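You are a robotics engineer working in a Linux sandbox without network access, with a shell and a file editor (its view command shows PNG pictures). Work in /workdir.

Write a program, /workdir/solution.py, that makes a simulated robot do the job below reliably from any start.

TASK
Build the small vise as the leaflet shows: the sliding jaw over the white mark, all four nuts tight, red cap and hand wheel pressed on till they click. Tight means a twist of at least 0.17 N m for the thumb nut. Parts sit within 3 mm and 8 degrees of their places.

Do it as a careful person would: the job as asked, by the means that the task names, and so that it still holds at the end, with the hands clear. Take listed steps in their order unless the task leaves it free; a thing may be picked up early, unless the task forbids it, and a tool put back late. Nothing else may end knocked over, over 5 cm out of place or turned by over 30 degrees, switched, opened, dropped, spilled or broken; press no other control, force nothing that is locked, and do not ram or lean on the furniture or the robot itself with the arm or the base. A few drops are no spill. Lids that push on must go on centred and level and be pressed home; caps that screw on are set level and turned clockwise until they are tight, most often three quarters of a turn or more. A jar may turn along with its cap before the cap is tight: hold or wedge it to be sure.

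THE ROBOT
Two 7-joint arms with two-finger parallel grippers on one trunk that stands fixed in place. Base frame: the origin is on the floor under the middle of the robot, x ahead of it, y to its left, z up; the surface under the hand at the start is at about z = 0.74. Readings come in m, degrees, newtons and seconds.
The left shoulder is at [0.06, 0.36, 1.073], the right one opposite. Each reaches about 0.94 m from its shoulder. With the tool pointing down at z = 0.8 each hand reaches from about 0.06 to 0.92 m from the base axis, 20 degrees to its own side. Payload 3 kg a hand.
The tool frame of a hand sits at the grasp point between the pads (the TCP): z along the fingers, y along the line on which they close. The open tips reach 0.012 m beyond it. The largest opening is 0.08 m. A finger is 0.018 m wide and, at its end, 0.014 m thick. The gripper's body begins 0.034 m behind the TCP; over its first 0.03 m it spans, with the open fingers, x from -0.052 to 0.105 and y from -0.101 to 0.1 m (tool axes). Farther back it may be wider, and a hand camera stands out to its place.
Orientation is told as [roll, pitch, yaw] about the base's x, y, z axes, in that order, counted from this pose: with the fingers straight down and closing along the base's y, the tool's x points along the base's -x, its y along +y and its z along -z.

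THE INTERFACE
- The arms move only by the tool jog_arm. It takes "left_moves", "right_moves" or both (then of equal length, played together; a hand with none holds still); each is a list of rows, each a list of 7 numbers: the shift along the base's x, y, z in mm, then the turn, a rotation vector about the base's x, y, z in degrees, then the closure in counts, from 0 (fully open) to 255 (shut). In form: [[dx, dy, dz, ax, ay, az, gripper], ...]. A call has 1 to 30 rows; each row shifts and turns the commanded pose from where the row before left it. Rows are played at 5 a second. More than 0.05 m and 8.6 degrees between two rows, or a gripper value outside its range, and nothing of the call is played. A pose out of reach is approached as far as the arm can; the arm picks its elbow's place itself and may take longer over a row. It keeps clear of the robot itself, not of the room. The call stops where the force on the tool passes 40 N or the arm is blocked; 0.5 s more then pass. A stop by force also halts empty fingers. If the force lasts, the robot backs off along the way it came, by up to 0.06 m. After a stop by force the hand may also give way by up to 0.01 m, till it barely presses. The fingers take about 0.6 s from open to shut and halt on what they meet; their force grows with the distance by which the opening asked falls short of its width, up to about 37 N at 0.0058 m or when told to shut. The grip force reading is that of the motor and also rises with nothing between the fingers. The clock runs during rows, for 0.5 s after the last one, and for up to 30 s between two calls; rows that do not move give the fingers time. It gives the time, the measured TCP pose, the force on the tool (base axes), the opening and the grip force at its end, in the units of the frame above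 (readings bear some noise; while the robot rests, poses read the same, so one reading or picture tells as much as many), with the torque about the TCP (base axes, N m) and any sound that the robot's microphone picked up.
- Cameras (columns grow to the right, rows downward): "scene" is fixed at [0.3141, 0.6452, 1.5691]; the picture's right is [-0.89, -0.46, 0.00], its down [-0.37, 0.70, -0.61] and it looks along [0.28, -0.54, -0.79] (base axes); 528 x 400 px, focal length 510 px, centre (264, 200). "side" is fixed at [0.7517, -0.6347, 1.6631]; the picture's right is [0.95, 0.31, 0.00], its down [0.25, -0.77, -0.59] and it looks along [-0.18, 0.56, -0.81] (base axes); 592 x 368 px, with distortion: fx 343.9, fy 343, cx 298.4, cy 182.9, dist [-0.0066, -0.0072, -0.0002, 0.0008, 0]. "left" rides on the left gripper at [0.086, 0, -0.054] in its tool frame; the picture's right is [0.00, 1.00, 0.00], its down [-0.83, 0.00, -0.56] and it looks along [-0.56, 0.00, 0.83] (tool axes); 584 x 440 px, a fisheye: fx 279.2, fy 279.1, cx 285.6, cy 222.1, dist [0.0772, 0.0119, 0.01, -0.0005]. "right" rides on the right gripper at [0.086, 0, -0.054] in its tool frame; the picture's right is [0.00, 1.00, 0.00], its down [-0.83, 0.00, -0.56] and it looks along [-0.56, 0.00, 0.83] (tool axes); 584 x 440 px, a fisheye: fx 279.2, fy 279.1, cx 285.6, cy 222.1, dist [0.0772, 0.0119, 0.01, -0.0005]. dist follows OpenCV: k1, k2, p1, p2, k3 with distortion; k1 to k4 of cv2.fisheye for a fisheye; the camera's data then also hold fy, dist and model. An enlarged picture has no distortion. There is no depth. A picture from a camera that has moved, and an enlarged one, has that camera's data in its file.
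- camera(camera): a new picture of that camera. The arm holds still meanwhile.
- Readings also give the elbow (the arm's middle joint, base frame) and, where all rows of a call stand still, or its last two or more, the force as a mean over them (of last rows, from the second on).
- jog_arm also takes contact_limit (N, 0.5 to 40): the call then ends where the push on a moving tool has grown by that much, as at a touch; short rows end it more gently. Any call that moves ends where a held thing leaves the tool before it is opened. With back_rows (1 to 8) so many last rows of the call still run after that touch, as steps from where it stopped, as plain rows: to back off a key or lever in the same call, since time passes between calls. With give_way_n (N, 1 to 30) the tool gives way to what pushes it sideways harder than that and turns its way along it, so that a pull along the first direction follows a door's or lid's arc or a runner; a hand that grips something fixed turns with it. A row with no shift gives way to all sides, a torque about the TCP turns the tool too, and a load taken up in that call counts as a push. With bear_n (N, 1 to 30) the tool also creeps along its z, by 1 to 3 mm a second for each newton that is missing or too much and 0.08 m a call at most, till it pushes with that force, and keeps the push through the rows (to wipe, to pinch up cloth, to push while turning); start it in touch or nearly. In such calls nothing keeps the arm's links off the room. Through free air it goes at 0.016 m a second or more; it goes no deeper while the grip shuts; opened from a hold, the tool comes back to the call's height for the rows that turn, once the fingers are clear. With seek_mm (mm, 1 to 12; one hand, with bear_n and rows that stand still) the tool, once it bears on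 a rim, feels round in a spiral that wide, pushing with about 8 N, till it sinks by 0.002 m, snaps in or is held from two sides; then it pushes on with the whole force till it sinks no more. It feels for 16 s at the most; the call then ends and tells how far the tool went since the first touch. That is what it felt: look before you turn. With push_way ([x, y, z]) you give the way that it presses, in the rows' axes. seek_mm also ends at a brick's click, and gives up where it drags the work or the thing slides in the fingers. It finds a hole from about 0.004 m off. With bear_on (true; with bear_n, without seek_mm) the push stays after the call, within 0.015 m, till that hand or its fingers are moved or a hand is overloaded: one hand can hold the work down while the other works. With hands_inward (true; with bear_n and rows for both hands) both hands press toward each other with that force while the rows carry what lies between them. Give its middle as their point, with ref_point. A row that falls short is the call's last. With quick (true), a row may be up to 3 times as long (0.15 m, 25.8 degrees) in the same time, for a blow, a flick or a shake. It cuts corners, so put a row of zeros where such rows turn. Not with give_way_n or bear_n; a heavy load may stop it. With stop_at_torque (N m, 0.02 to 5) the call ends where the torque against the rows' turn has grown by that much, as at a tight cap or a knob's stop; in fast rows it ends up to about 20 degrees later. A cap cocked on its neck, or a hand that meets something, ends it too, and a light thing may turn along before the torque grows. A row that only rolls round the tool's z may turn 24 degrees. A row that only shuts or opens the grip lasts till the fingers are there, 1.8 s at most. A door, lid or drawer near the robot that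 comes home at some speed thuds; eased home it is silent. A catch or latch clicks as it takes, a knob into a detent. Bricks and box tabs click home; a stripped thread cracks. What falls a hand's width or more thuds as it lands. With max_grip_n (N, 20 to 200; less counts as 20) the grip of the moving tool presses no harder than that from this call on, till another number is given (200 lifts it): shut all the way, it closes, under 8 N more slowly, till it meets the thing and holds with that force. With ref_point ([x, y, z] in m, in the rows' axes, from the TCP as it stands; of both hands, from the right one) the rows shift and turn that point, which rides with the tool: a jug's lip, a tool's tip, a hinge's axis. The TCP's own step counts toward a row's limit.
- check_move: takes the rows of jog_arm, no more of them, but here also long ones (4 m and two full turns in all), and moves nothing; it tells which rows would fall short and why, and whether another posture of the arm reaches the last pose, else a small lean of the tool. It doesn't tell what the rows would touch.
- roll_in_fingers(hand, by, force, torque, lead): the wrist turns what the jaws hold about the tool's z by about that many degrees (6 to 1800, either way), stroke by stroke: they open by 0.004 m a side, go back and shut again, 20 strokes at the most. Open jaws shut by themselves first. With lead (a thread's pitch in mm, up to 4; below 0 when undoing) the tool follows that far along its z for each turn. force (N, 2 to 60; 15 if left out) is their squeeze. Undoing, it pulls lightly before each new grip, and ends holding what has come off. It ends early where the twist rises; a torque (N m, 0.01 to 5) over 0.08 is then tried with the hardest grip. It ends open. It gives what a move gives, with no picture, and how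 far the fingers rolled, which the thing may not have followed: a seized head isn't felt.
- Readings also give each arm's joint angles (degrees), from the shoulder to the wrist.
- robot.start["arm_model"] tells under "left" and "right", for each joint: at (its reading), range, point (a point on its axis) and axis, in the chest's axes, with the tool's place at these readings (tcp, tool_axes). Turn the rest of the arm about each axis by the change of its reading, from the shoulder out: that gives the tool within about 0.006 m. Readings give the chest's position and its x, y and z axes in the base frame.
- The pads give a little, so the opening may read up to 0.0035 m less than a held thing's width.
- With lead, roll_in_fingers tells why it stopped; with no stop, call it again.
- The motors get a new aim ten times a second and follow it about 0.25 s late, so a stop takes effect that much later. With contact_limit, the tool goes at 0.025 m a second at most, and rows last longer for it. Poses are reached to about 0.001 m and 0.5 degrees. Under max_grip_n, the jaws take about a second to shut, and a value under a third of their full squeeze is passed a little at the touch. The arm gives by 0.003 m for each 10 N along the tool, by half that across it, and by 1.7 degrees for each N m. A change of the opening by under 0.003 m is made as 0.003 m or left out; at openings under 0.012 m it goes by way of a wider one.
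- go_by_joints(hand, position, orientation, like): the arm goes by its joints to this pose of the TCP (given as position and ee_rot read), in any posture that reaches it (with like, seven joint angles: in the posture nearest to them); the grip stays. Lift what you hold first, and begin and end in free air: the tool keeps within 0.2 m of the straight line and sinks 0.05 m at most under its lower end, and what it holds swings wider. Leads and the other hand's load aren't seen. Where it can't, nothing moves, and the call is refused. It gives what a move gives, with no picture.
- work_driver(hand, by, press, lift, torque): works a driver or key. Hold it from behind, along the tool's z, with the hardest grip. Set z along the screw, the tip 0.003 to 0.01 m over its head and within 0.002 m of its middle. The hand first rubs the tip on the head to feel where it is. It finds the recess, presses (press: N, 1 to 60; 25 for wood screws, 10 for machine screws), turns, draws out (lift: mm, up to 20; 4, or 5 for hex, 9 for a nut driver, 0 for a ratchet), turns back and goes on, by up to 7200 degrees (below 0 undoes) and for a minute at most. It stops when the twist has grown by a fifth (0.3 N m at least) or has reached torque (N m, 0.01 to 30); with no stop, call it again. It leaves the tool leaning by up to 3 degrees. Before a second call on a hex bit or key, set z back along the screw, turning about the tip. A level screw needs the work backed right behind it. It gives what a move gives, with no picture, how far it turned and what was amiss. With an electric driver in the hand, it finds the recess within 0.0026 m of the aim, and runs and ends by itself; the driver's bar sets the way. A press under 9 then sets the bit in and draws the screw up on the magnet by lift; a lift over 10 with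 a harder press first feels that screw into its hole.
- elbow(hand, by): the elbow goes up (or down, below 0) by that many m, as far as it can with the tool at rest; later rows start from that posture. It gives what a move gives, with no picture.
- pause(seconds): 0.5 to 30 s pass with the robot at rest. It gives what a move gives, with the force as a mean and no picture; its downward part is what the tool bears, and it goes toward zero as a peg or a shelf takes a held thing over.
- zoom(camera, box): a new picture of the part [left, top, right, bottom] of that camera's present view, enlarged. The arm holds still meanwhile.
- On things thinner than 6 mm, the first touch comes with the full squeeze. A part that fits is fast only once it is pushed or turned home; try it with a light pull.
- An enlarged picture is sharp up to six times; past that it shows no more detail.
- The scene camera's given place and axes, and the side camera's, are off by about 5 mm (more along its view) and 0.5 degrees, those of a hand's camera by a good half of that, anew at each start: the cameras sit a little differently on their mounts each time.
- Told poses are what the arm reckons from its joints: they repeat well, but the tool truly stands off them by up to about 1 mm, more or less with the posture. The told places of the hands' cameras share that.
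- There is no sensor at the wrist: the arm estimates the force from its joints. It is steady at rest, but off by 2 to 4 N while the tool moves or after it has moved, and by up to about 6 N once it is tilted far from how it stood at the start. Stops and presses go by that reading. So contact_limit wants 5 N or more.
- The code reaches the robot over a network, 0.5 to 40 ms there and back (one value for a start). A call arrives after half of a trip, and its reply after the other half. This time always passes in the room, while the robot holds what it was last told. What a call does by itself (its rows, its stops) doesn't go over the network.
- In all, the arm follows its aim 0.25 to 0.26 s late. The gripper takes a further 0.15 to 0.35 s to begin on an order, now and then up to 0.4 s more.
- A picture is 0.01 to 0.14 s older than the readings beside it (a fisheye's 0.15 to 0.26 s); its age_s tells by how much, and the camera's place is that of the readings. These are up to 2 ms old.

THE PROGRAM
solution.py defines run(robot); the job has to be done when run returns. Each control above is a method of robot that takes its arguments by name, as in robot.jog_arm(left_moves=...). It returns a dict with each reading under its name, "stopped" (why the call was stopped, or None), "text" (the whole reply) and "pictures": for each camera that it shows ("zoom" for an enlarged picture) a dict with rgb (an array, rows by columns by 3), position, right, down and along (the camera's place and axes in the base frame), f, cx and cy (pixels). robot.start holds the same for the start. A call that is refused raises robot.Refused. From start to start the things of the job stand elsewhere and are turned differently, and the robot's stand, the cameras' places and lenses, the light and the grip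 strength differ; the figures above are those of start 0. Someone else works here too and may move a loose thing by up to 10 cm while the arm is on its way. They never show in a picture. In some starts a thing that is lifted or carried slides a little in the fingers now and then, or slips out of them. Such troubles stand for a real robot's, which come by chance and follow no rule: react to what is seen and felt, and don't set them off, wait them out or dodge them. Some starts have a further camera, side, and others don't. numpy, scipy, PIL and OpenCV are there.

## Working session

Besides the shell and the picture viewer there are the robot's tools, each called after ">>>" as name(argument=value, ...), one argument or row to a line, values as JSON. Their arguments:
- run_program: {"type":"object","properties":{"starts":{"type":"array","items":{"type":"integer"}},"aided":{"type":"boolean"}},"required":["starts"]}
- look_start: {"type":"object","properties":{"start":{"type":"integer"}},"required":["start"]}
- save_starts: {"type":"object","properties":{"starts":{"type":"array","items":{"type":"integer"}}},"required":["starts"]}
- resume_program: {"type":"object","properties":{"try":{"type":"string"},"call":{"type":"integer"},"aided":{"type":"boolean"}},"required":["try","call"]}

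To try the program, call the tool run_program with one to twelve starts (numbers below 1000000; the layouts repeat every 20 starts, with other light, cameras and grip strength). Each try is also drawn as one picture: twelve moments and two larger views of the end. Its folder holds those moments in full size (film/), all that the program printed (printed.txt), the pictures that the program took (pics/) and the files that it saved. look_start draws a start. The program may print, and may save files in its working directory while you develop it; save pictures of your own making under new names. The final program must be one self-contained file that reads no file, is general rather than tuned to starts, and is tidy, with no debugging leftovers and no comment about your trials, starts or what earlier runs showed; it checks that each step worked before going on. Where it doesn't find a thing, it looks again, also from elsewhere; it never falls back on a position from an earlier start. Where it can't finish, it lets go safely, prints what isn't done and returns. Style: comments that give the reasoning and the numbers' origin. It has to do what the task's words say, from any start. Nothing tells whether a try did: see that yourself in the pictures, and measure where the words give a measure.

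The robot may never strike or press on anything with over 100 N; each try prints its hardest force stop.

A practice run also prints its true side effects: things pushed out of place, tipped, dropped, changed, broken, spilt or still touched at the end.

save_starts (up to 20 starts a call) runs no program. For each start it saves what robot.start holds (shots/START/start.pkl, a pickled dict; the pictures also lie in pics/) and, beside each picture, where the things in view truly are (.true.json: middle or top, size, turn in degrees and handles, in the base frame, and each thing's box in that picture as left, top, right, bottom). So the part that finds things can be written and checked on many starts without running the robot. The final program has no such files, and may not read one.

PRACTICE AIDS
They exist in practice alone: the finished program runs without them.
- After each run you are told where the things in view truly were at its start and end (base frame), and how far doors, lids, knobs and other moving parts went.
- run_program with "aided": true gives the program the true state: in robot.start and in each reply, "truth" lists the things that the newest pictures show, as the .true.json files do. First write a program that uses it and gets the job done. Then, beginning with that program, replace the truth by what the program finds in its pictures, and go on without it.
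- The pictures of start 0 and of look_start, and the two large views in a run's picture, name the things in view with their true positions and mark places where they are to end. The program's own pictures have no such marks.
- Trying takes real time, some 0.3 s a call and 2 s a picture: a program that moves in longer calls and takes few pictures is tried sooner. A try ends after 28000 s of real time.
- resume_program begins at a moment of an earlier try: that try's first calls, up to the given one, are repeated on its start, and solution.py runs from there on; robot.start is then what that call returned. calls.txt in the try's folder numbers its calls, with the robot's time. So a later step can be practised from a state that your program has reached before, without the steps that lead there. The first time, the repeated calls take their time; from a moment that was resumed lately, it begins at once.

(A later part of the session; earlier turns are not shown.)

View /workdir/pics/m0.png

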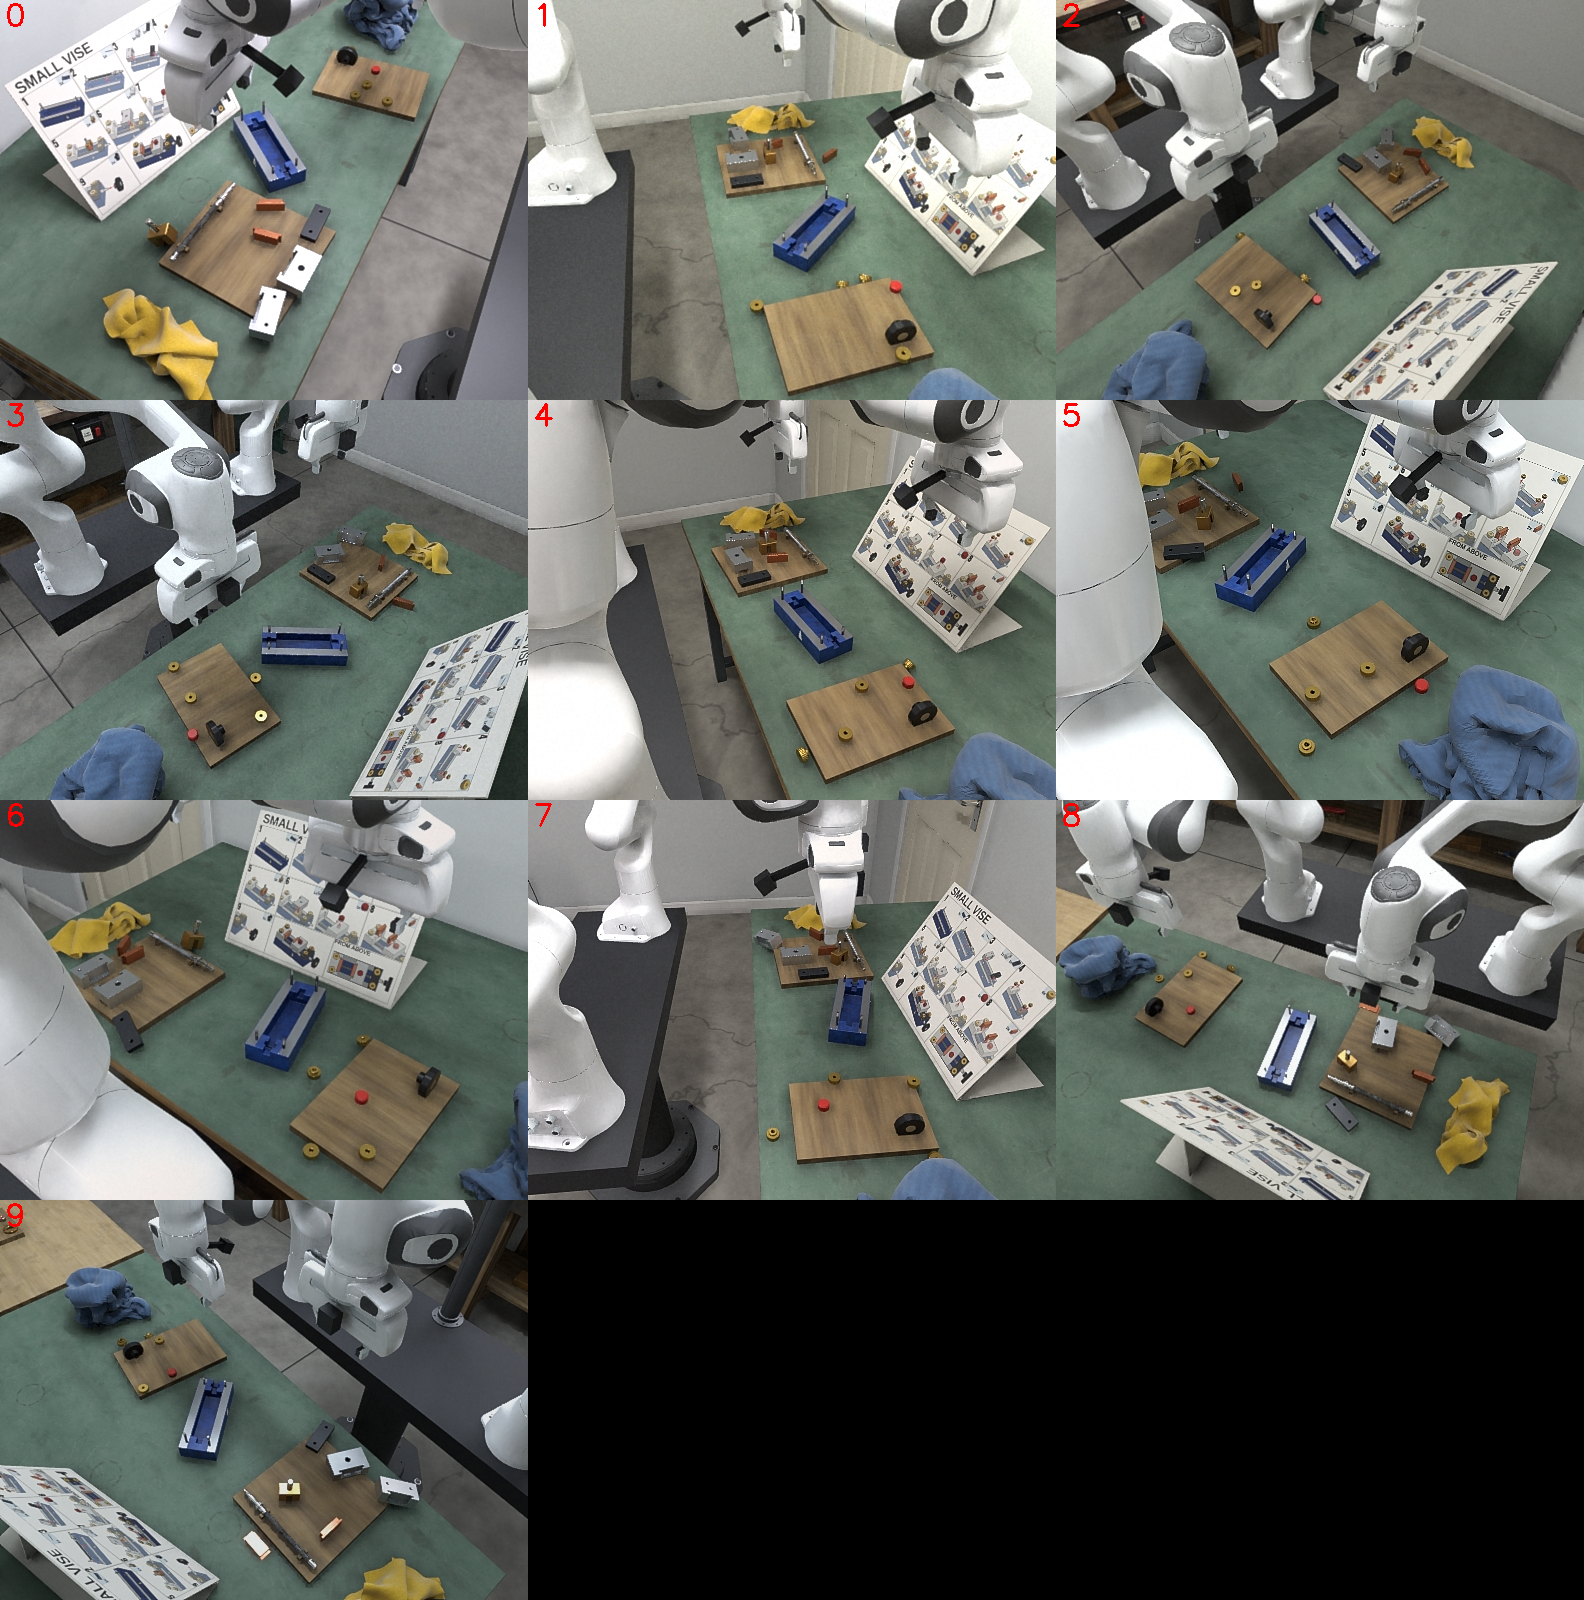

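View /workdir/pics/m1.png

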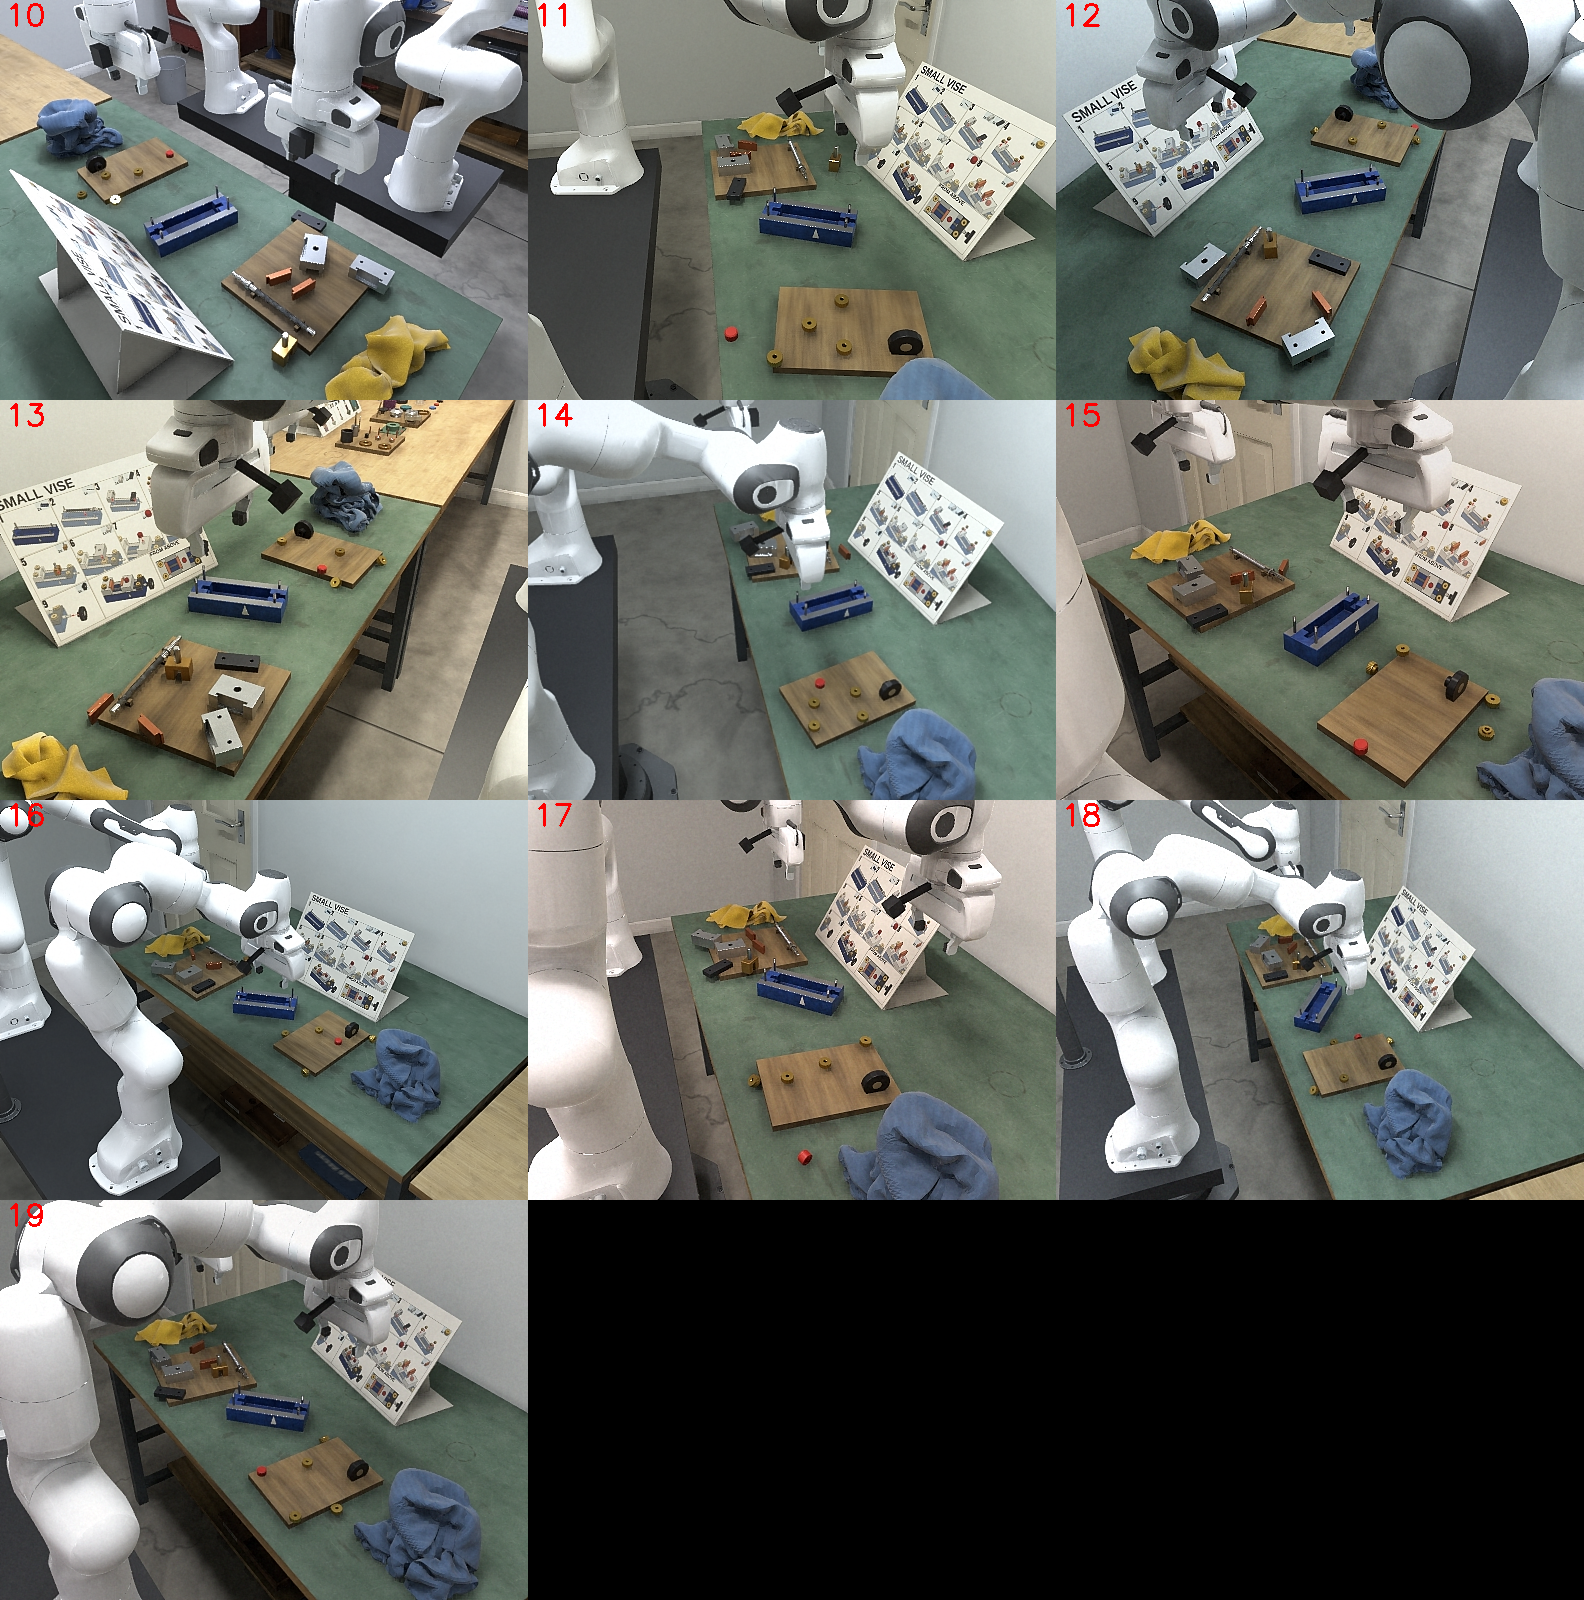

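```bash
cd /workdir; cat > solution.py <<'E'
import numpy as np
from PIL import Image
def run(robot):
    robot.jog_arm(right_moves=[[-10,-25,10,0,0,0,0]]*12)
    r=robot.camera(camera='scene')
    print(r['text'])
    for y in (0,65,130):
        for x in (275,355,435):
            r=robot.zoom(camera='scene', box=[x,y,x+93,y+85])
E
```

```text
(no output)
```

>>> run_program(
  starts=[5],
)

```text
start 5: the program ran to its end; ended at 3 s after 11 calls; force stops 0; side effects: none; picture: runs/003_start5/film.png
truly, at the start (base frame, m): blue vise bed middle [0.456, 0.065, 0.779], turned 25.0 degrees; vise spindle middle [0.507, 0.324, 0.77], turned -176.0 degrees; bronze saddle middle [0.438, 0.263, 0.789], turned 140.0 degrees; fixed jaw middle [0.366, 0.4, 0.771], turned 75.0 degrees; sliding jaw middle [0.338, 0.303, 0.771], turned -85.0 degrees; spindle keep middle [0.354, 0.201, 0.763], turned -120.0 degrees; copper jaw face middle [0.437, 0.339, 0.768], turned 93.0 degrees; copper jaw face middle [0.583, 0.373, 0.752], turned -15.0 degrees; thumb nut middle [0.453, -0.106, 0.747], turned 166.0 degrees; thumb nut middle [0.293, -0.304, 0.747], turned 139.0 degrees; thumb nut middle [0.449, -0.259, 0.763], turned 104.0 degrees; thumb nut middle [0.349, -0.243, 0.763], turned 21.0 degrees; retaining cap middle [0.506, -0.327, 0.747], turned -122.0 degrees; hand wheel middle [0.537, -0.27, 0.774], turned -74.0 degrees; jaw board middle [0.407, 0.316, 0.754], turned -85.0 degrees; vise leaflet middle [0.786, -0.087, 0.873], turned -80.0 degrees
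truly, at the end (base frame, m): blue vise bed middle [0.456, 0.065, 0.779], turned 25.0 degrees; vise spindle middle [0.507, 0.324, 0.77], turned -176.0 degrees; bronze saddle middle [0.438, 0.263, 0.789], turned 140.0 degrees; fixed jaw middle [0.366, 0.4, 0.771], turned 75.0 degrees; sliding jaw middle [0.338, 0.303, 0.771], turned -85.0 degrees; spindle keep middle [0.354, 0.201, 0.763], turned -120.0 degrees; copper jaw face middle [0.437, 0.339, 0.768], turned 93.0 degrees; copper jaw face middle [0.583, 0.373, 0.752], turned -15.0 degrees; thumb nut middle [0.453, -0.106, 0.747], turned 166.0 degrees; thumb nut middle [0.293, -0.304, 0.747], turned 139.0 degrees; thumb nut middle [0.449, -0.259, 0.763], turned 104.0 degrees; thumb nut middle [0.349, -0.243, 0.763], turned 21.0 degrees; retaining cap middle [0.506, -0.327, 0.747], turned -122.0 degrees; hand wheel middle [0.537, -0.27, 0.774], turned -74.0 degrees; jaw board middle [0.407, 0.316, 0.754], turned -85.0 degrees; blue work t-shirt middle [0.473, -0.503, 0.793], its own corners (two of the hem, then the upper outer ends) [[0.392, -0.486, 0.742], [0.415, -0.484, 0.741], [0.396, -0.54, 0.763], [0.389, -0.515, 0.741]], the middle of its top edge [0.501, -0.512, 0.841], 10% lying open
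taken
```

```bash
cd /workdir; ls runs/003_start5/pics; cat > mont.py <<'E'
import sys, cv2, numpy as np
def mont(files,out,cols,w=None,label=False):
    ims=[cv2.imread(f) if isinstance(f,str) else f for f in files]
    if w: ims=[cv2.resize(i,(w,int(i.shape[0]*w/i.shape[1])),interpolation=cv2.INTER_AREA if w<i.shape[1] else cv2.INTER_CUBIC) for i in ims]
    H=max(i.shape[0] for i in ims); W=max(i.shape[1] for i in ims)
    rows=(len(ims)+cols-1)//cols
    o=np.zeros((rows*H,cols*W,3),np.uint8)
    for k,i in enumerate(ims):
        if label and isinstance(files[k],str):
            i=i.copy(); cv2.putText(i,files[k].split('/')[-1][:-4],(3,14),0,.5,(0,0,255),1)
        o[k//cols*H:k//cols*H+i.shape[0],k%cols*W:k%cols*W+i.shape[1]]=i
    cv2.imwrite(out,o)
if __name__=='__main__':
    mont(sys.argv[4:],sys.argv[1],int(sys.argv[2]),int(sys.argv[3]),True)
E
python3 mont.py pics/a.png 3 0 runs/003_start5/pics/*zoom.png
```

```text
000_left.json
000_left.png
000_right.json
000_right.png
000_scene.json
000_scene.png
000_side.json
000_side.png
002_scene.json
002_scene.png
003_zoom.json
003_zoom.png
004_zoom.json
004_zoom.png
005_zoom.json
005_zoom.png
006_zoom.json
006_zoom.png
007_zoom.json
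007_zoom.png
008_zoom.json
008_zoom.png
009_zoom.json
009_zoom.png
010_zoom.json
010_zoom.png
011_zoom.json
011_zoom.png
```

View /workdir/pics/a.png

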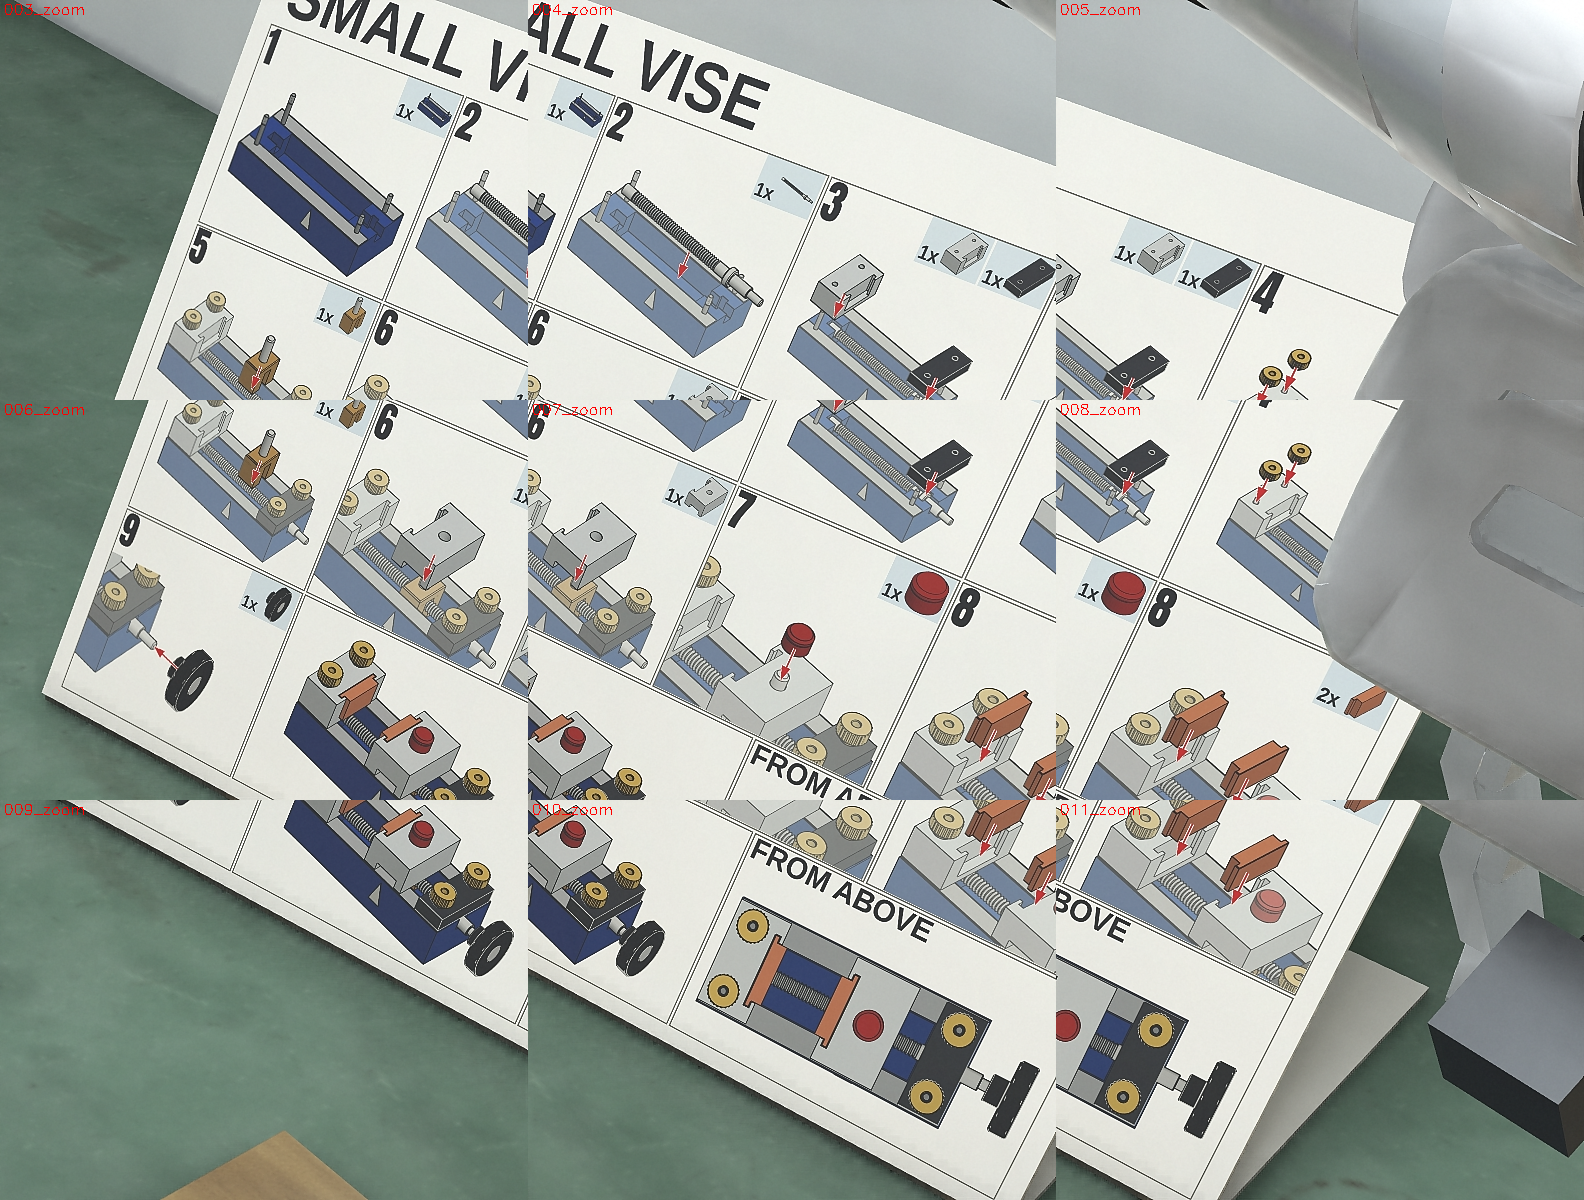

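```bash
mkdir -p /workdir/dev; cd /workdir; cat > dev/lib0.py <<'E'
import numpy as np, cv2, pickle
from scipy.spatial.transform import Rotation as Rot
R0=np.diag([-1.,1,-1])
def rpy(r): return Rot.from_euler('xyz',r,degrees=True).as_matrix()@R0
def Rz(a): return Rot.from_euler('z',a,degrees=True).as_matrix()
CAMP=np.array([0.086,0,-0.054]); ALONG=np.array([-0.5617,0,0.8274])
class B:
    def __init__(s,robot):
        s.r=robot; s.last=robot.start; s.g={'left':0,'right':0}; s.pics=[]
    def pose(s,h): return np.array(s.last[h+'_position']), rpy(s.last[h+'_ee_rot'])
    def jog(s,h,rows,**k):
        s.last=s.r.jog_arm(**{h+'_moves':[[float(x) for x in r] for r in rows]},**k)
        if s.last['stopped']: print('STOP',s.last['stopped'])
        return s.last
    def go(s,h,p,R=None,g=None,step=40,astep=8,**k):
        p0,R0_=s.pose(h)
        if R is None: R=R0_
        if g is not None: s.g[h]=g
        d=(np.array(p)-p0)*1000; a=np.degrees(Rot.from_matrix(R@R0_.T).as_rotvec())
        n=int(max(1,np.ceil(np.linalg.norm(d)/step),np.ceil(np.linalg.norm(a)/astep)))
        rows=[list(d/n)+list(a/n)+[s.g[h]]]*n
        for i in range(0,n,30): s.jog(h,rows[i:i+30],**k)
        p1,R1=s.pose(h)
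        print('go',h,np.round(p,4),'err mm',np.round((p1-p)*1000,1),'deg',np.round(np.degrees(Rot.from_matrix(R1@R.T).as_rotvec()),2),s.last[h+'_joint angles'])
        return s.last
    def view(s,h,target,dist,rot,zoom=(1,),tag=''):
        R=rpy(rot); p=np.array(target)-R@(CAMP+dist*ALONG)
        s.go(h,p,R)
        for z in zoom: s.shot(h,z,tag)
    def shot(s,h,z=1,tag='',c=(285.6,222.1)):
        if z==1: r=s.r.camera(camera=h); pic=r['pictures'][h]
        else:
            w=584/z/2; hh=440/z/2
            r=s.r.zoom(camera=h,box=[int(c[0]-w),int(c[1]-hh),int(c[0]+w),int(c[1]+hh)]); pic=r['pictures']['zoom']
            print(r['text'],pic['rgb'].shape,{k:v for k,v in pic.items() if k!='rgb'})
        pic=dict(pic); pic['tag']=tag; pic['hand']=h; pic['tcp']=s.pose(h); pic['truth']=r.get('truth'); s.pics.append(pic)
        return pic
    def save(s): pickle.dump(s.pics,open('pics.pkl','wb'))
def things(st,name): return [t for t in st['truth'] if t['name']==name]
E
cat > solution.py <<'E'
import sys; sys.path.insert(0,'/workdir/dev')
from lib0 import *
def run(robot):
    b=B(robot)
    bed=np.array([0.505,0.042,0.775]); y=-25
    ax=Rz(y)[:,0]
    b.go('right',[0.45,-0.45,1.05])
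    b.view('left',bed,0.22,[0,34,y],(1,2))
    for s in (-1,1):
        b.view('left',bed+s*0.075*ax,0.17,[0,34,y],(3.5,))
    for s in (-1,1):
        b.view('left',bed+s*0.075*ax,0.2,[0,-10,y],(3.5,))
    b.view('left',bed,0.25,[0,0,y-90],(2.5,))
    for s in (-1,1):
        b.view('left',bed+s*0.075*ax,0.2,[0,0,y-90],(3.5,))
    for s in (-1,1):
        b.view('left',bed+s*0.075*ax,0.2,[0,0,y-170],(3.5,))
    b.save()
E
```

```text
(no output)
```

>>> run_program(
  starts=[11],
  aided=true,
)

```text
start 11: the program ran to its end; ended at 21 s after 22 calls; force stops 0; side effects: none; picture: runs/004_start11/film.png
truly, at the start (base frame, m): blue vise bed middle [0.505, 0.042, 0.779], turned -25.0 degrees; vise spindle middle [0.534, 0.309, 0.77], turned -180.0 degrees; bronze saddle middle [0.633, 0.287, 0.773], turned -26.0 degrees; fixed jaw middle [0.349, 0.415, 0.771], turned 6.0 degrees; sliding jaw middle [0.364, 0.301, 0.771], turned -90.0 degrees; spindle keep middle [0.363, 0.201, 0.763], turned 162.0 degrees; copper jaw face middle [0.387, 0.348, 0.768], turned -96.0 degrees; copper jaw face middle [0.414, 0.409, 0.768], turned 62.0 degrees; thumb nut middle [0.508, -0.197, 0.763], turned 32.0 degrees; thumb nut middle [0.441, -0.237, 0.763], turned 168.0 degrees; thumb nut middle [0.375, -0.29, 0.763], turned 109.0 degrees; thumb nut middle [0.484, -0.291, 0.763], turned 11.0 degrees; retaining cap middle [0.313, -0.216, 0.747], turned 14.0 degrees; hand wheel middle [0.579, -0.303, 0.774], turned -90.0 degrees; fittings board middle [0.511, -0.244, 0.748], turned -104.0 degrees; jaw board middle [0.434, 0.308, 0.754], turned -90.0 degrees
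truly, at the end (base frame, m): blue vise bed middle [0.505, 0.042, 0.779], turned -25.0 degrees; vise spindle middle [0.534, 0.309, 0.77], turned -180.0 degrees; bronze saddle middle [0.633, 0.287, 0.773], turned -26.0 degrees; fixed jaw middle [0.349, 0.415, 0.771], turned 6.0 degrees; sliding jaw middle [0.364, 0.301, 0.771], turned -90.0 degrees; spindle keep middle [0.363, 0.201, 0.763], turned 162.0 degrees; copper jaw face middle [0.387, 0.348, 0.768], turned -96.0 degrees; copper jaw face middle [0.414, 0.409, 0.768], turned 62.0 degrees; thumb nut middle [0.508, -0.197, 0.763], turned 32.0 degrees; thumb nut middle [0.441, -0.237, 0.763], turned 168.0 degrees; thumb nut middle [0.375, -0.29, 0.763], turned 109.0 degrees; thumb nut middle [0.484, -0.291, 0.763], turned 11.0 degrees; retaining cap middle [0.313, -0.216, 0.747], turned 14.0 degrees; hand wheel middle [0.579, -0.303, 0.774], turned -90.0 degrees; vise leaflet middle [0.839, 0.102, 0.873], turned -79.0 degrees; blue work t-shirt middle [0.523, -0.503, 0.793], its own corners (two of the hem, then the upper outer ends) [[0.442, -0.486, 0.742], [0.465, -0.484, 0.741], [0.446, -0.54, 0.763], [0.439, -0.515, 0.741]], the middle of its top edge [0.551, -0.512, 0.841], 10% lying open
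4 0.8802] err mm [ 1.4  0.3 -1.3] deg [0.21 0.45 0.2 ] [21.0, 19.2, 13.3, 128.1, -14.0, 24.4, 20.7]
3.37 times; it has an f, cx and cy of its own (584, 584, 3) {'position': array([0.4491, 0.0693, 0.9174]), 'right': array([4.203e-01, 9.074e-01, 1.000e-04]), 'down': array([ 0.6566, -0.3041,  0.6903]), 'along': array([ 0.6263, -0.2901, -0.7236]), 'f': 941.8, 'cx': 292.2, 'cy': 293.9, 'age_s': 0.205}
go left [0.528  0.0913 0.9278] err mm [-0.4 -0.7  0.5] deg [-0.09  0.04 -0.2 ] [-1.6, 11.9, 31.7, 128.5, -9.2, 41.7, -78.8]
2.32 times; it has an f, cx and cy of its own (584, 584, 3) {'position': array([0.5654, 0.1688, 0.9818]), 'right': array([ 9.042e-01, -4.272e-01, -8.000e-04]), 'down': array([-0.3523, -0.7467,  0.5642]), 'along': array([-0.2416, -0.5099, -0.8256]), 'f': 648.1, 'cx': 293.4, 'cy': 292.1, 'age_s': 0.194}
go left [0.4482 0.0976 0.8865] err mm [-0.1  0.4 -0.3] deg [-0.04 -0.09 -0.3 ] [-0.4, 6.4, 33.7, 143.7, -6.9, 31.0, -76.3]
3.37 times; it has an f, cx and cy of its own (584, 584, 3) {'position': array([0.4859, 0.1762, 0.9395]), 'right': array([ 0.9042, -0.4272,  0.0019]), 'down': array([-0.3537, -0.7464,  0.5637]), 'along': array([-0.2393, -0.5104, -0.826 ]), 'f': 941.8, 'cx': 292.2, 'cy': 293.9, 'age_s': 0.192}
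go left [0.5841 0.0342 0.8865] err mm [ 0.2 -0.7  0.2] deg [0.08 0.4  0.1 ] [6.0, 28.7, 27.4, 111.4, -18.2, 44.6, -71.1]
3.37 times; it has an f, cx and cy of its own (584, 584, 3) {'position': array([0.622 , 0.1118, 0.9401]), 'right': array([ 0.9071, -0.4208, -0.0069]), 'down': array([-0.3439, -0.7507,  0.5642]), 'along': array([-0.2426, -0.5094, -0.8256]), 'f': 941.8, 'cx': 292.2, 'cy': 293.9, 'age_s': 0.191}
go left [0.4625 0.0669 0.8865] err mm [ 0.4 -0.6  0. ] deg [-0.25 -0.14 -0.1 ] [-14.0, 14.4, 48.6, 137.4, -19.1, 34.2, -145.5]
3.37 times; it has an f, cx and cy of its own (584, 584, 3) {'position': array([0.5469, 0.044 , 0.9403]), 'right': array([-0.2604, -0.9655,  0.0052]), 'down': array([-0.7988,  0.2184,  0.5606]), 'along': array([-0.5424,  0.1417, -0.828 ]), 'f': 941.8, 'cx': 292.2, 'cy': 293.9, 'age_s': 0.193}
go left [0.5984 0.0035 0.8865] err mm [-0.7  0.5  0.3] deg [0.03 0.1  0.2 ] [-1.1, 36.6, 38.6, 104.2, -29.2, 49.6, -143.3]
3.37 times; it has an f, cx and cy of its own (584, 584, 3) {'position': array([ 0.6822, -0.018 ,  0.9398]), 'right': array([-0.2561, -0.9666,  0.0014]), 'down': array([-0.7977,  0.2122,  0.5644]), 'along': array([-0.5459,  0.1435, -0.8255]), 'f': 941.8, 'cx': 292.2, 'cy': 293.9, 'age_s': 0.209}
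```

```bash
cd /workdir; ls runs/004_start11 runs/004_start11/pics | tr '\n' ' '; cat runs/004_start11/calls.txt | cut -c1-200 | head -5; python3 mont.py pics/a.png 3 0 $(ls runs/004_start11/pics/*zoom.png | head -6);python3 mont.py pics/b.png 2 0 $(ls runs/004_start11/pics/*zoom.png | tail -4)
```

```text
runs/004_start11: calls.txt film film.png pics pics.pkl printed.txt solution.py  runs/004_start11/pics: 000_left.json 000_left.png 000_right.json 000_right.png 000_scene.json 000_scene.png 000_side.json 000_side.png 004_left.json 004_left.png 005_zoom.json 005_zoom.png 007_zoom.json 007_zoom.png 009_zoom.json 009_zoom.png 012_zoom.json 012_zoom.png 014_zoom.json 014_zoom.png 016_zoom.json 016_zoom.png 019_zoom.json 019_zoom.png 021_zoom.json 021_zoom.png 023_zoom.json 023_zoom.png 026_zoom.json 026_zoom.png 1 2.2 s jog_arm
2 5.0 s jog_arm
3 5.0 s camera
4 5.0 s zoom
5 6.9 s jog_arm
```

View /workdir/pics/a.png

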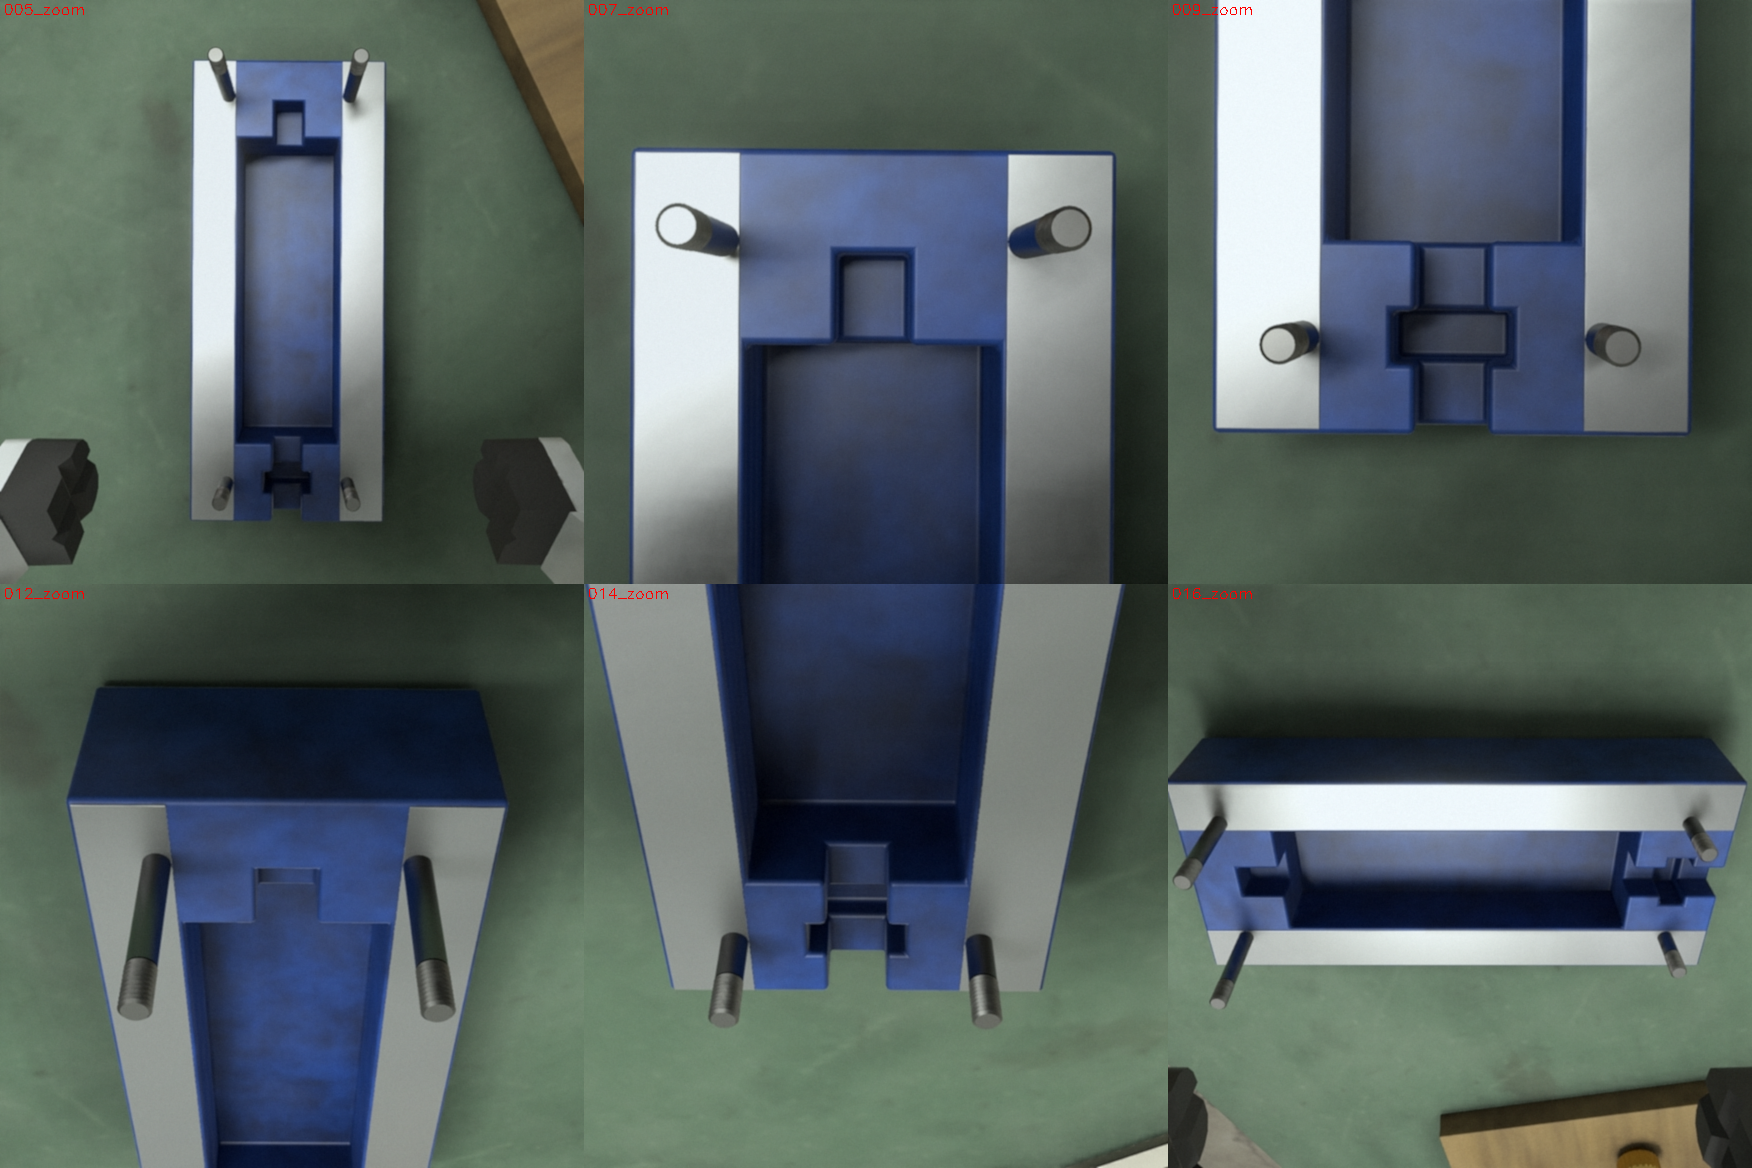

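View /workdir/pics/b.png

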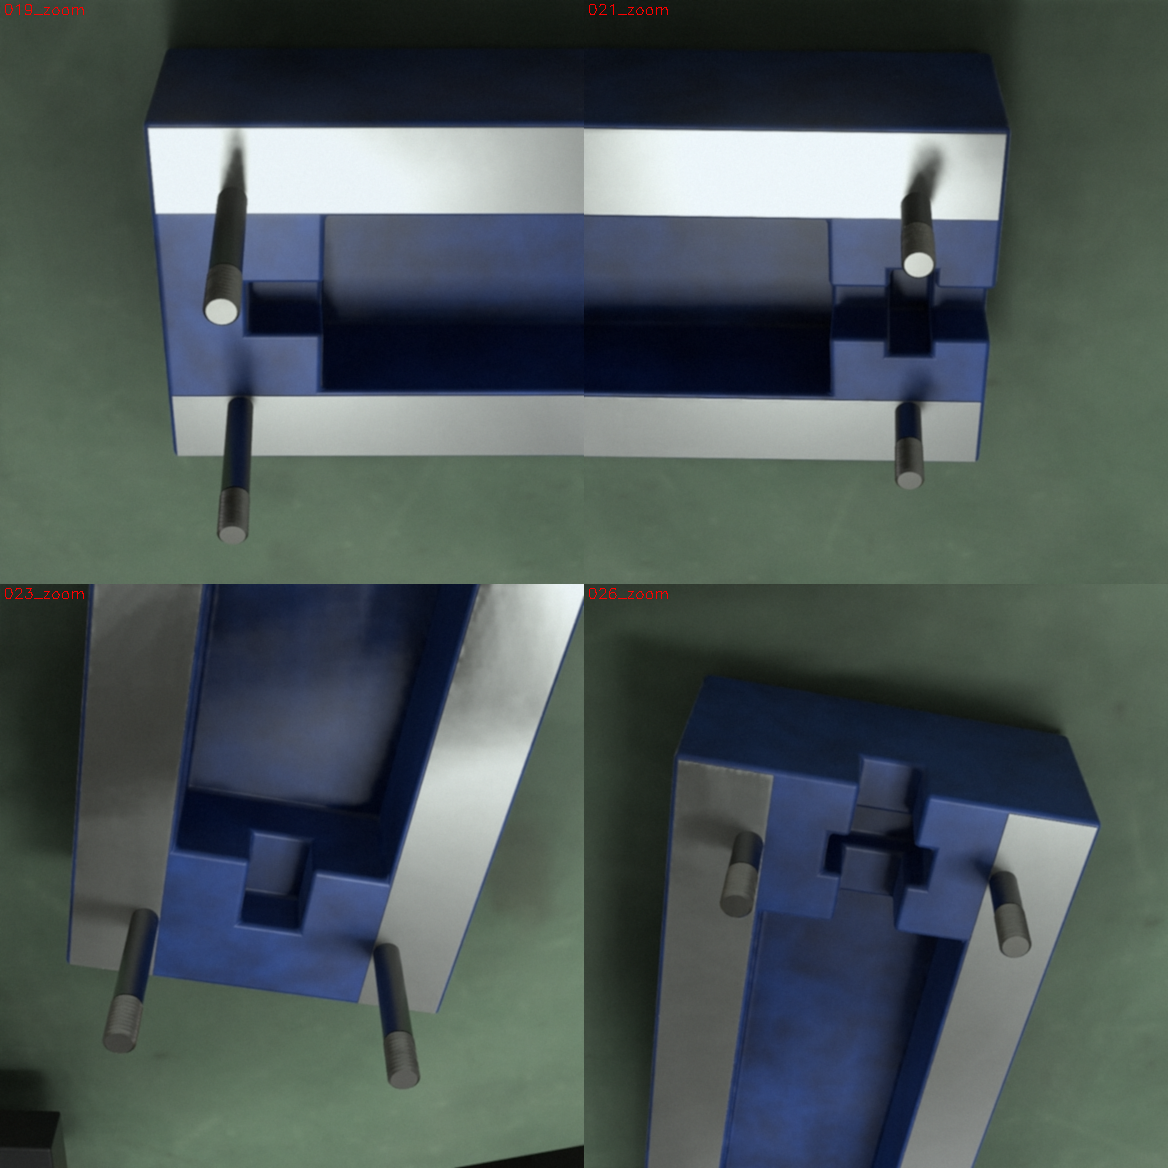

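```bash
cd /workdir; python3 - <<'E'
s=open('dev/lib0.py').read()
s=s.replace("class B:","_log=[]\ndef print(*a):\n    with open('log.txt','a') as f: f.write(' '.join(str(x) for x in a)+'\\n')\nclass B:")
s=s.replace("w=584/z/2; hh=440/z/2","w=hh=584/z/2")
open('dev/lib0.py','w').write(s)
E
cat > solution.py <<'E'
import sys; sys.path.insert(0,'/workdir/dev')
from lib0 import *
def run(robot):
    b=B(robot)
    L='left'
    b.view(L,[0.534,0.309,0.77],0.22,[0,34,0],(2,),'spindle')
    b.view(L,[0.534,0.309-.07,0.77],0.17,[0,34,0],(5,),'spindle')
    b.view(L,[0.534,0.309+.07,0.77],0.17,[0,34,0],(5,),'spindle')
    b.view(L,[0.534,0.309-.07,0.77],0.2,[0,-10,60],(5,),'spindle')
    b.view(L,[0.633,0.287,0.773],0.2,[0,34,-26],(6,),'saddle')
    b.view(L,[0.633,0.287,0.773],0.22,[0,-15,-26],(6,),'saddle')
    b.view(L,[0.633,0.287,0.773],0.22,[0,-15,-116],(6,),'saddle')
    for tag,p,y in (('fixed',[0.349,0.415,0.771],6),('slide',[0.364,0.301,0.771],-90),('keep',[0.363,0.201,0.763],-18),('face',[0.387,0.348,0.768],-96),('face',[0.414,0.409,0.768],62)):
        z=5 if tag!='face' else 6
        b.view(L,p,0.19,[0,34,y],(z,),tag)
        for yy in (y,y-90,y-180) if y>-50 else (y+180,y+90,y):
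            b.view(L,p,0.22,[0,-10,yy],(z,),tag)
    L='right'
    for tag,p,y in (('nut',[0.508,-0.197,0.763],0),('cap',[0.313,-0.216,0.747],90),('wheel',[0.579,-0.303,0.774],0)):
        b.view(L,p,0.17,[0,34,y],(6,),tag)
        for yy in ((y,) if tag!='wheel' else (-60,0,90,180)):
            b.view(L,p,0.2,[0,-15,yy],(6,),tag)
    b.save()
E
```

```text
(no output)
```

>>> run_program(
  starts=[11],
  aided=true,
)

```text
start 11: the program ran to its end; ended at 100 s after 72 calls; force stops 0; side effects: none; picture: runs/005_start11/film.png
truly, at the start (base frame, m): blue vise bed middle [0.505, 0.042, 0.779], turned -25.0 degrees; vise spindle middle [0.534, 0.309, 0.77], turned -180.0 degrees; bronze saddle middle [0.633, 0.287, 0.773], turned -26.0 degrees; fixed jaw middle [0.349, 0.415, 0.771], turned 6.0 degrees; sliding jaw middle [0.364, 0.301, 0.771], turned -90.0 degrees; spindle keep middle [0.363, 0.201, 0.763], turned 162.0 degrees; copper jaw face middle [0.387, 0.348, 0.768], turned -96.0 degrees; copper jaw face middle [0.414, 0.409, 0.768], turned 62.0 degrees; thumb nut middle [0.508, -0.197, 0.763], turned 32.0 degrees; thumb nut middle [0.441, -0.237, 0.763], turned 168.0 degrees; thumb nut middle [0.375, -0.29, 0.763], turned 109.0 degrees; thumb nut middle [0.484, -0.291, 0.763], turned 11.0 degrees; retaining cap middle [0.313, -0.216, 0.747], turned 14.0 degrees; hand wheel middle [0.579, -0.303, 0.774], turned -90.0 degrees; fittings board middle [0.511, -0.244, 0.748], turned -104.0 degrees; jaw board middle [0.434, 0.308, 0.754], turned -90.0 degrees
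truly, at the end (base frame, m): blue vise bed middle [0.505, 0.042, 0.779], turned -25.0 degrees; vise spindle middle [0.534, 0.309, 0.77], turned -180.0 degrees; bronze saddle middle [0.633, 0.287, 0.773], turned -26.0 degrees; fixed jaw middle [0.349, 0.415, 0.771], turned 6.0 degrees; sliding jaw middle [0.364, 0.301, 0.771], turned -90.0 degrees; spindle keep middle [0.363, 0.201, 0.763], turned 162.0 degrees; copper jaw face middle [0.387, 0.348, 0.768], turned -96.0 degrees; copper jaw face middle [0.414, 0.409, 0.768], turned 62.0 degrees; thumb nut middle [0.508, -0.197, 0.763], turned 32.0 degrees; thumb nut middle [0.441, -0.237, 0.763], turned 168.0 degrees; thumb nut middle [0.375, -0.29, 0.763], turned 109.0 degrees; thumb nut middle [0.484, -0.291, 0.763], turned 11.0 degrees; retaining cap middle [0.313, -0.216, 0.747], turned 14.0 degrees; hand wheel middle [0.579, -0.303, 0.774], turned -90.0 degrees; yellow polishing cloth middle [0.529, 0.537, 0.759], its own corners [[0.665, 0.52, 0.741], [0.541, 0.496, 0.741], [0.42, 0.611, 0.741], [0.503, 0.481, 0.742]], 21% lying open; fittings board middle [0.511, -0.244, 0.748], turned -104.0 degrees
```

```bash
cd /workdir; R=$(ls -d runs/* | tail -1); grep -c STOP $R/log.txt; F=($(ls $R/pics/*zoom.png)); echo ${#F[@]}; python3 mont.py pics/a.png 3 0 ${F[@]:0:7}; python3 mont.py pics/b.png 4 480 ${F[@]:7:12}; python3 mont.py pics/c.png 4 440 ${F[@]:19:17}
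```

```text
0
36
```

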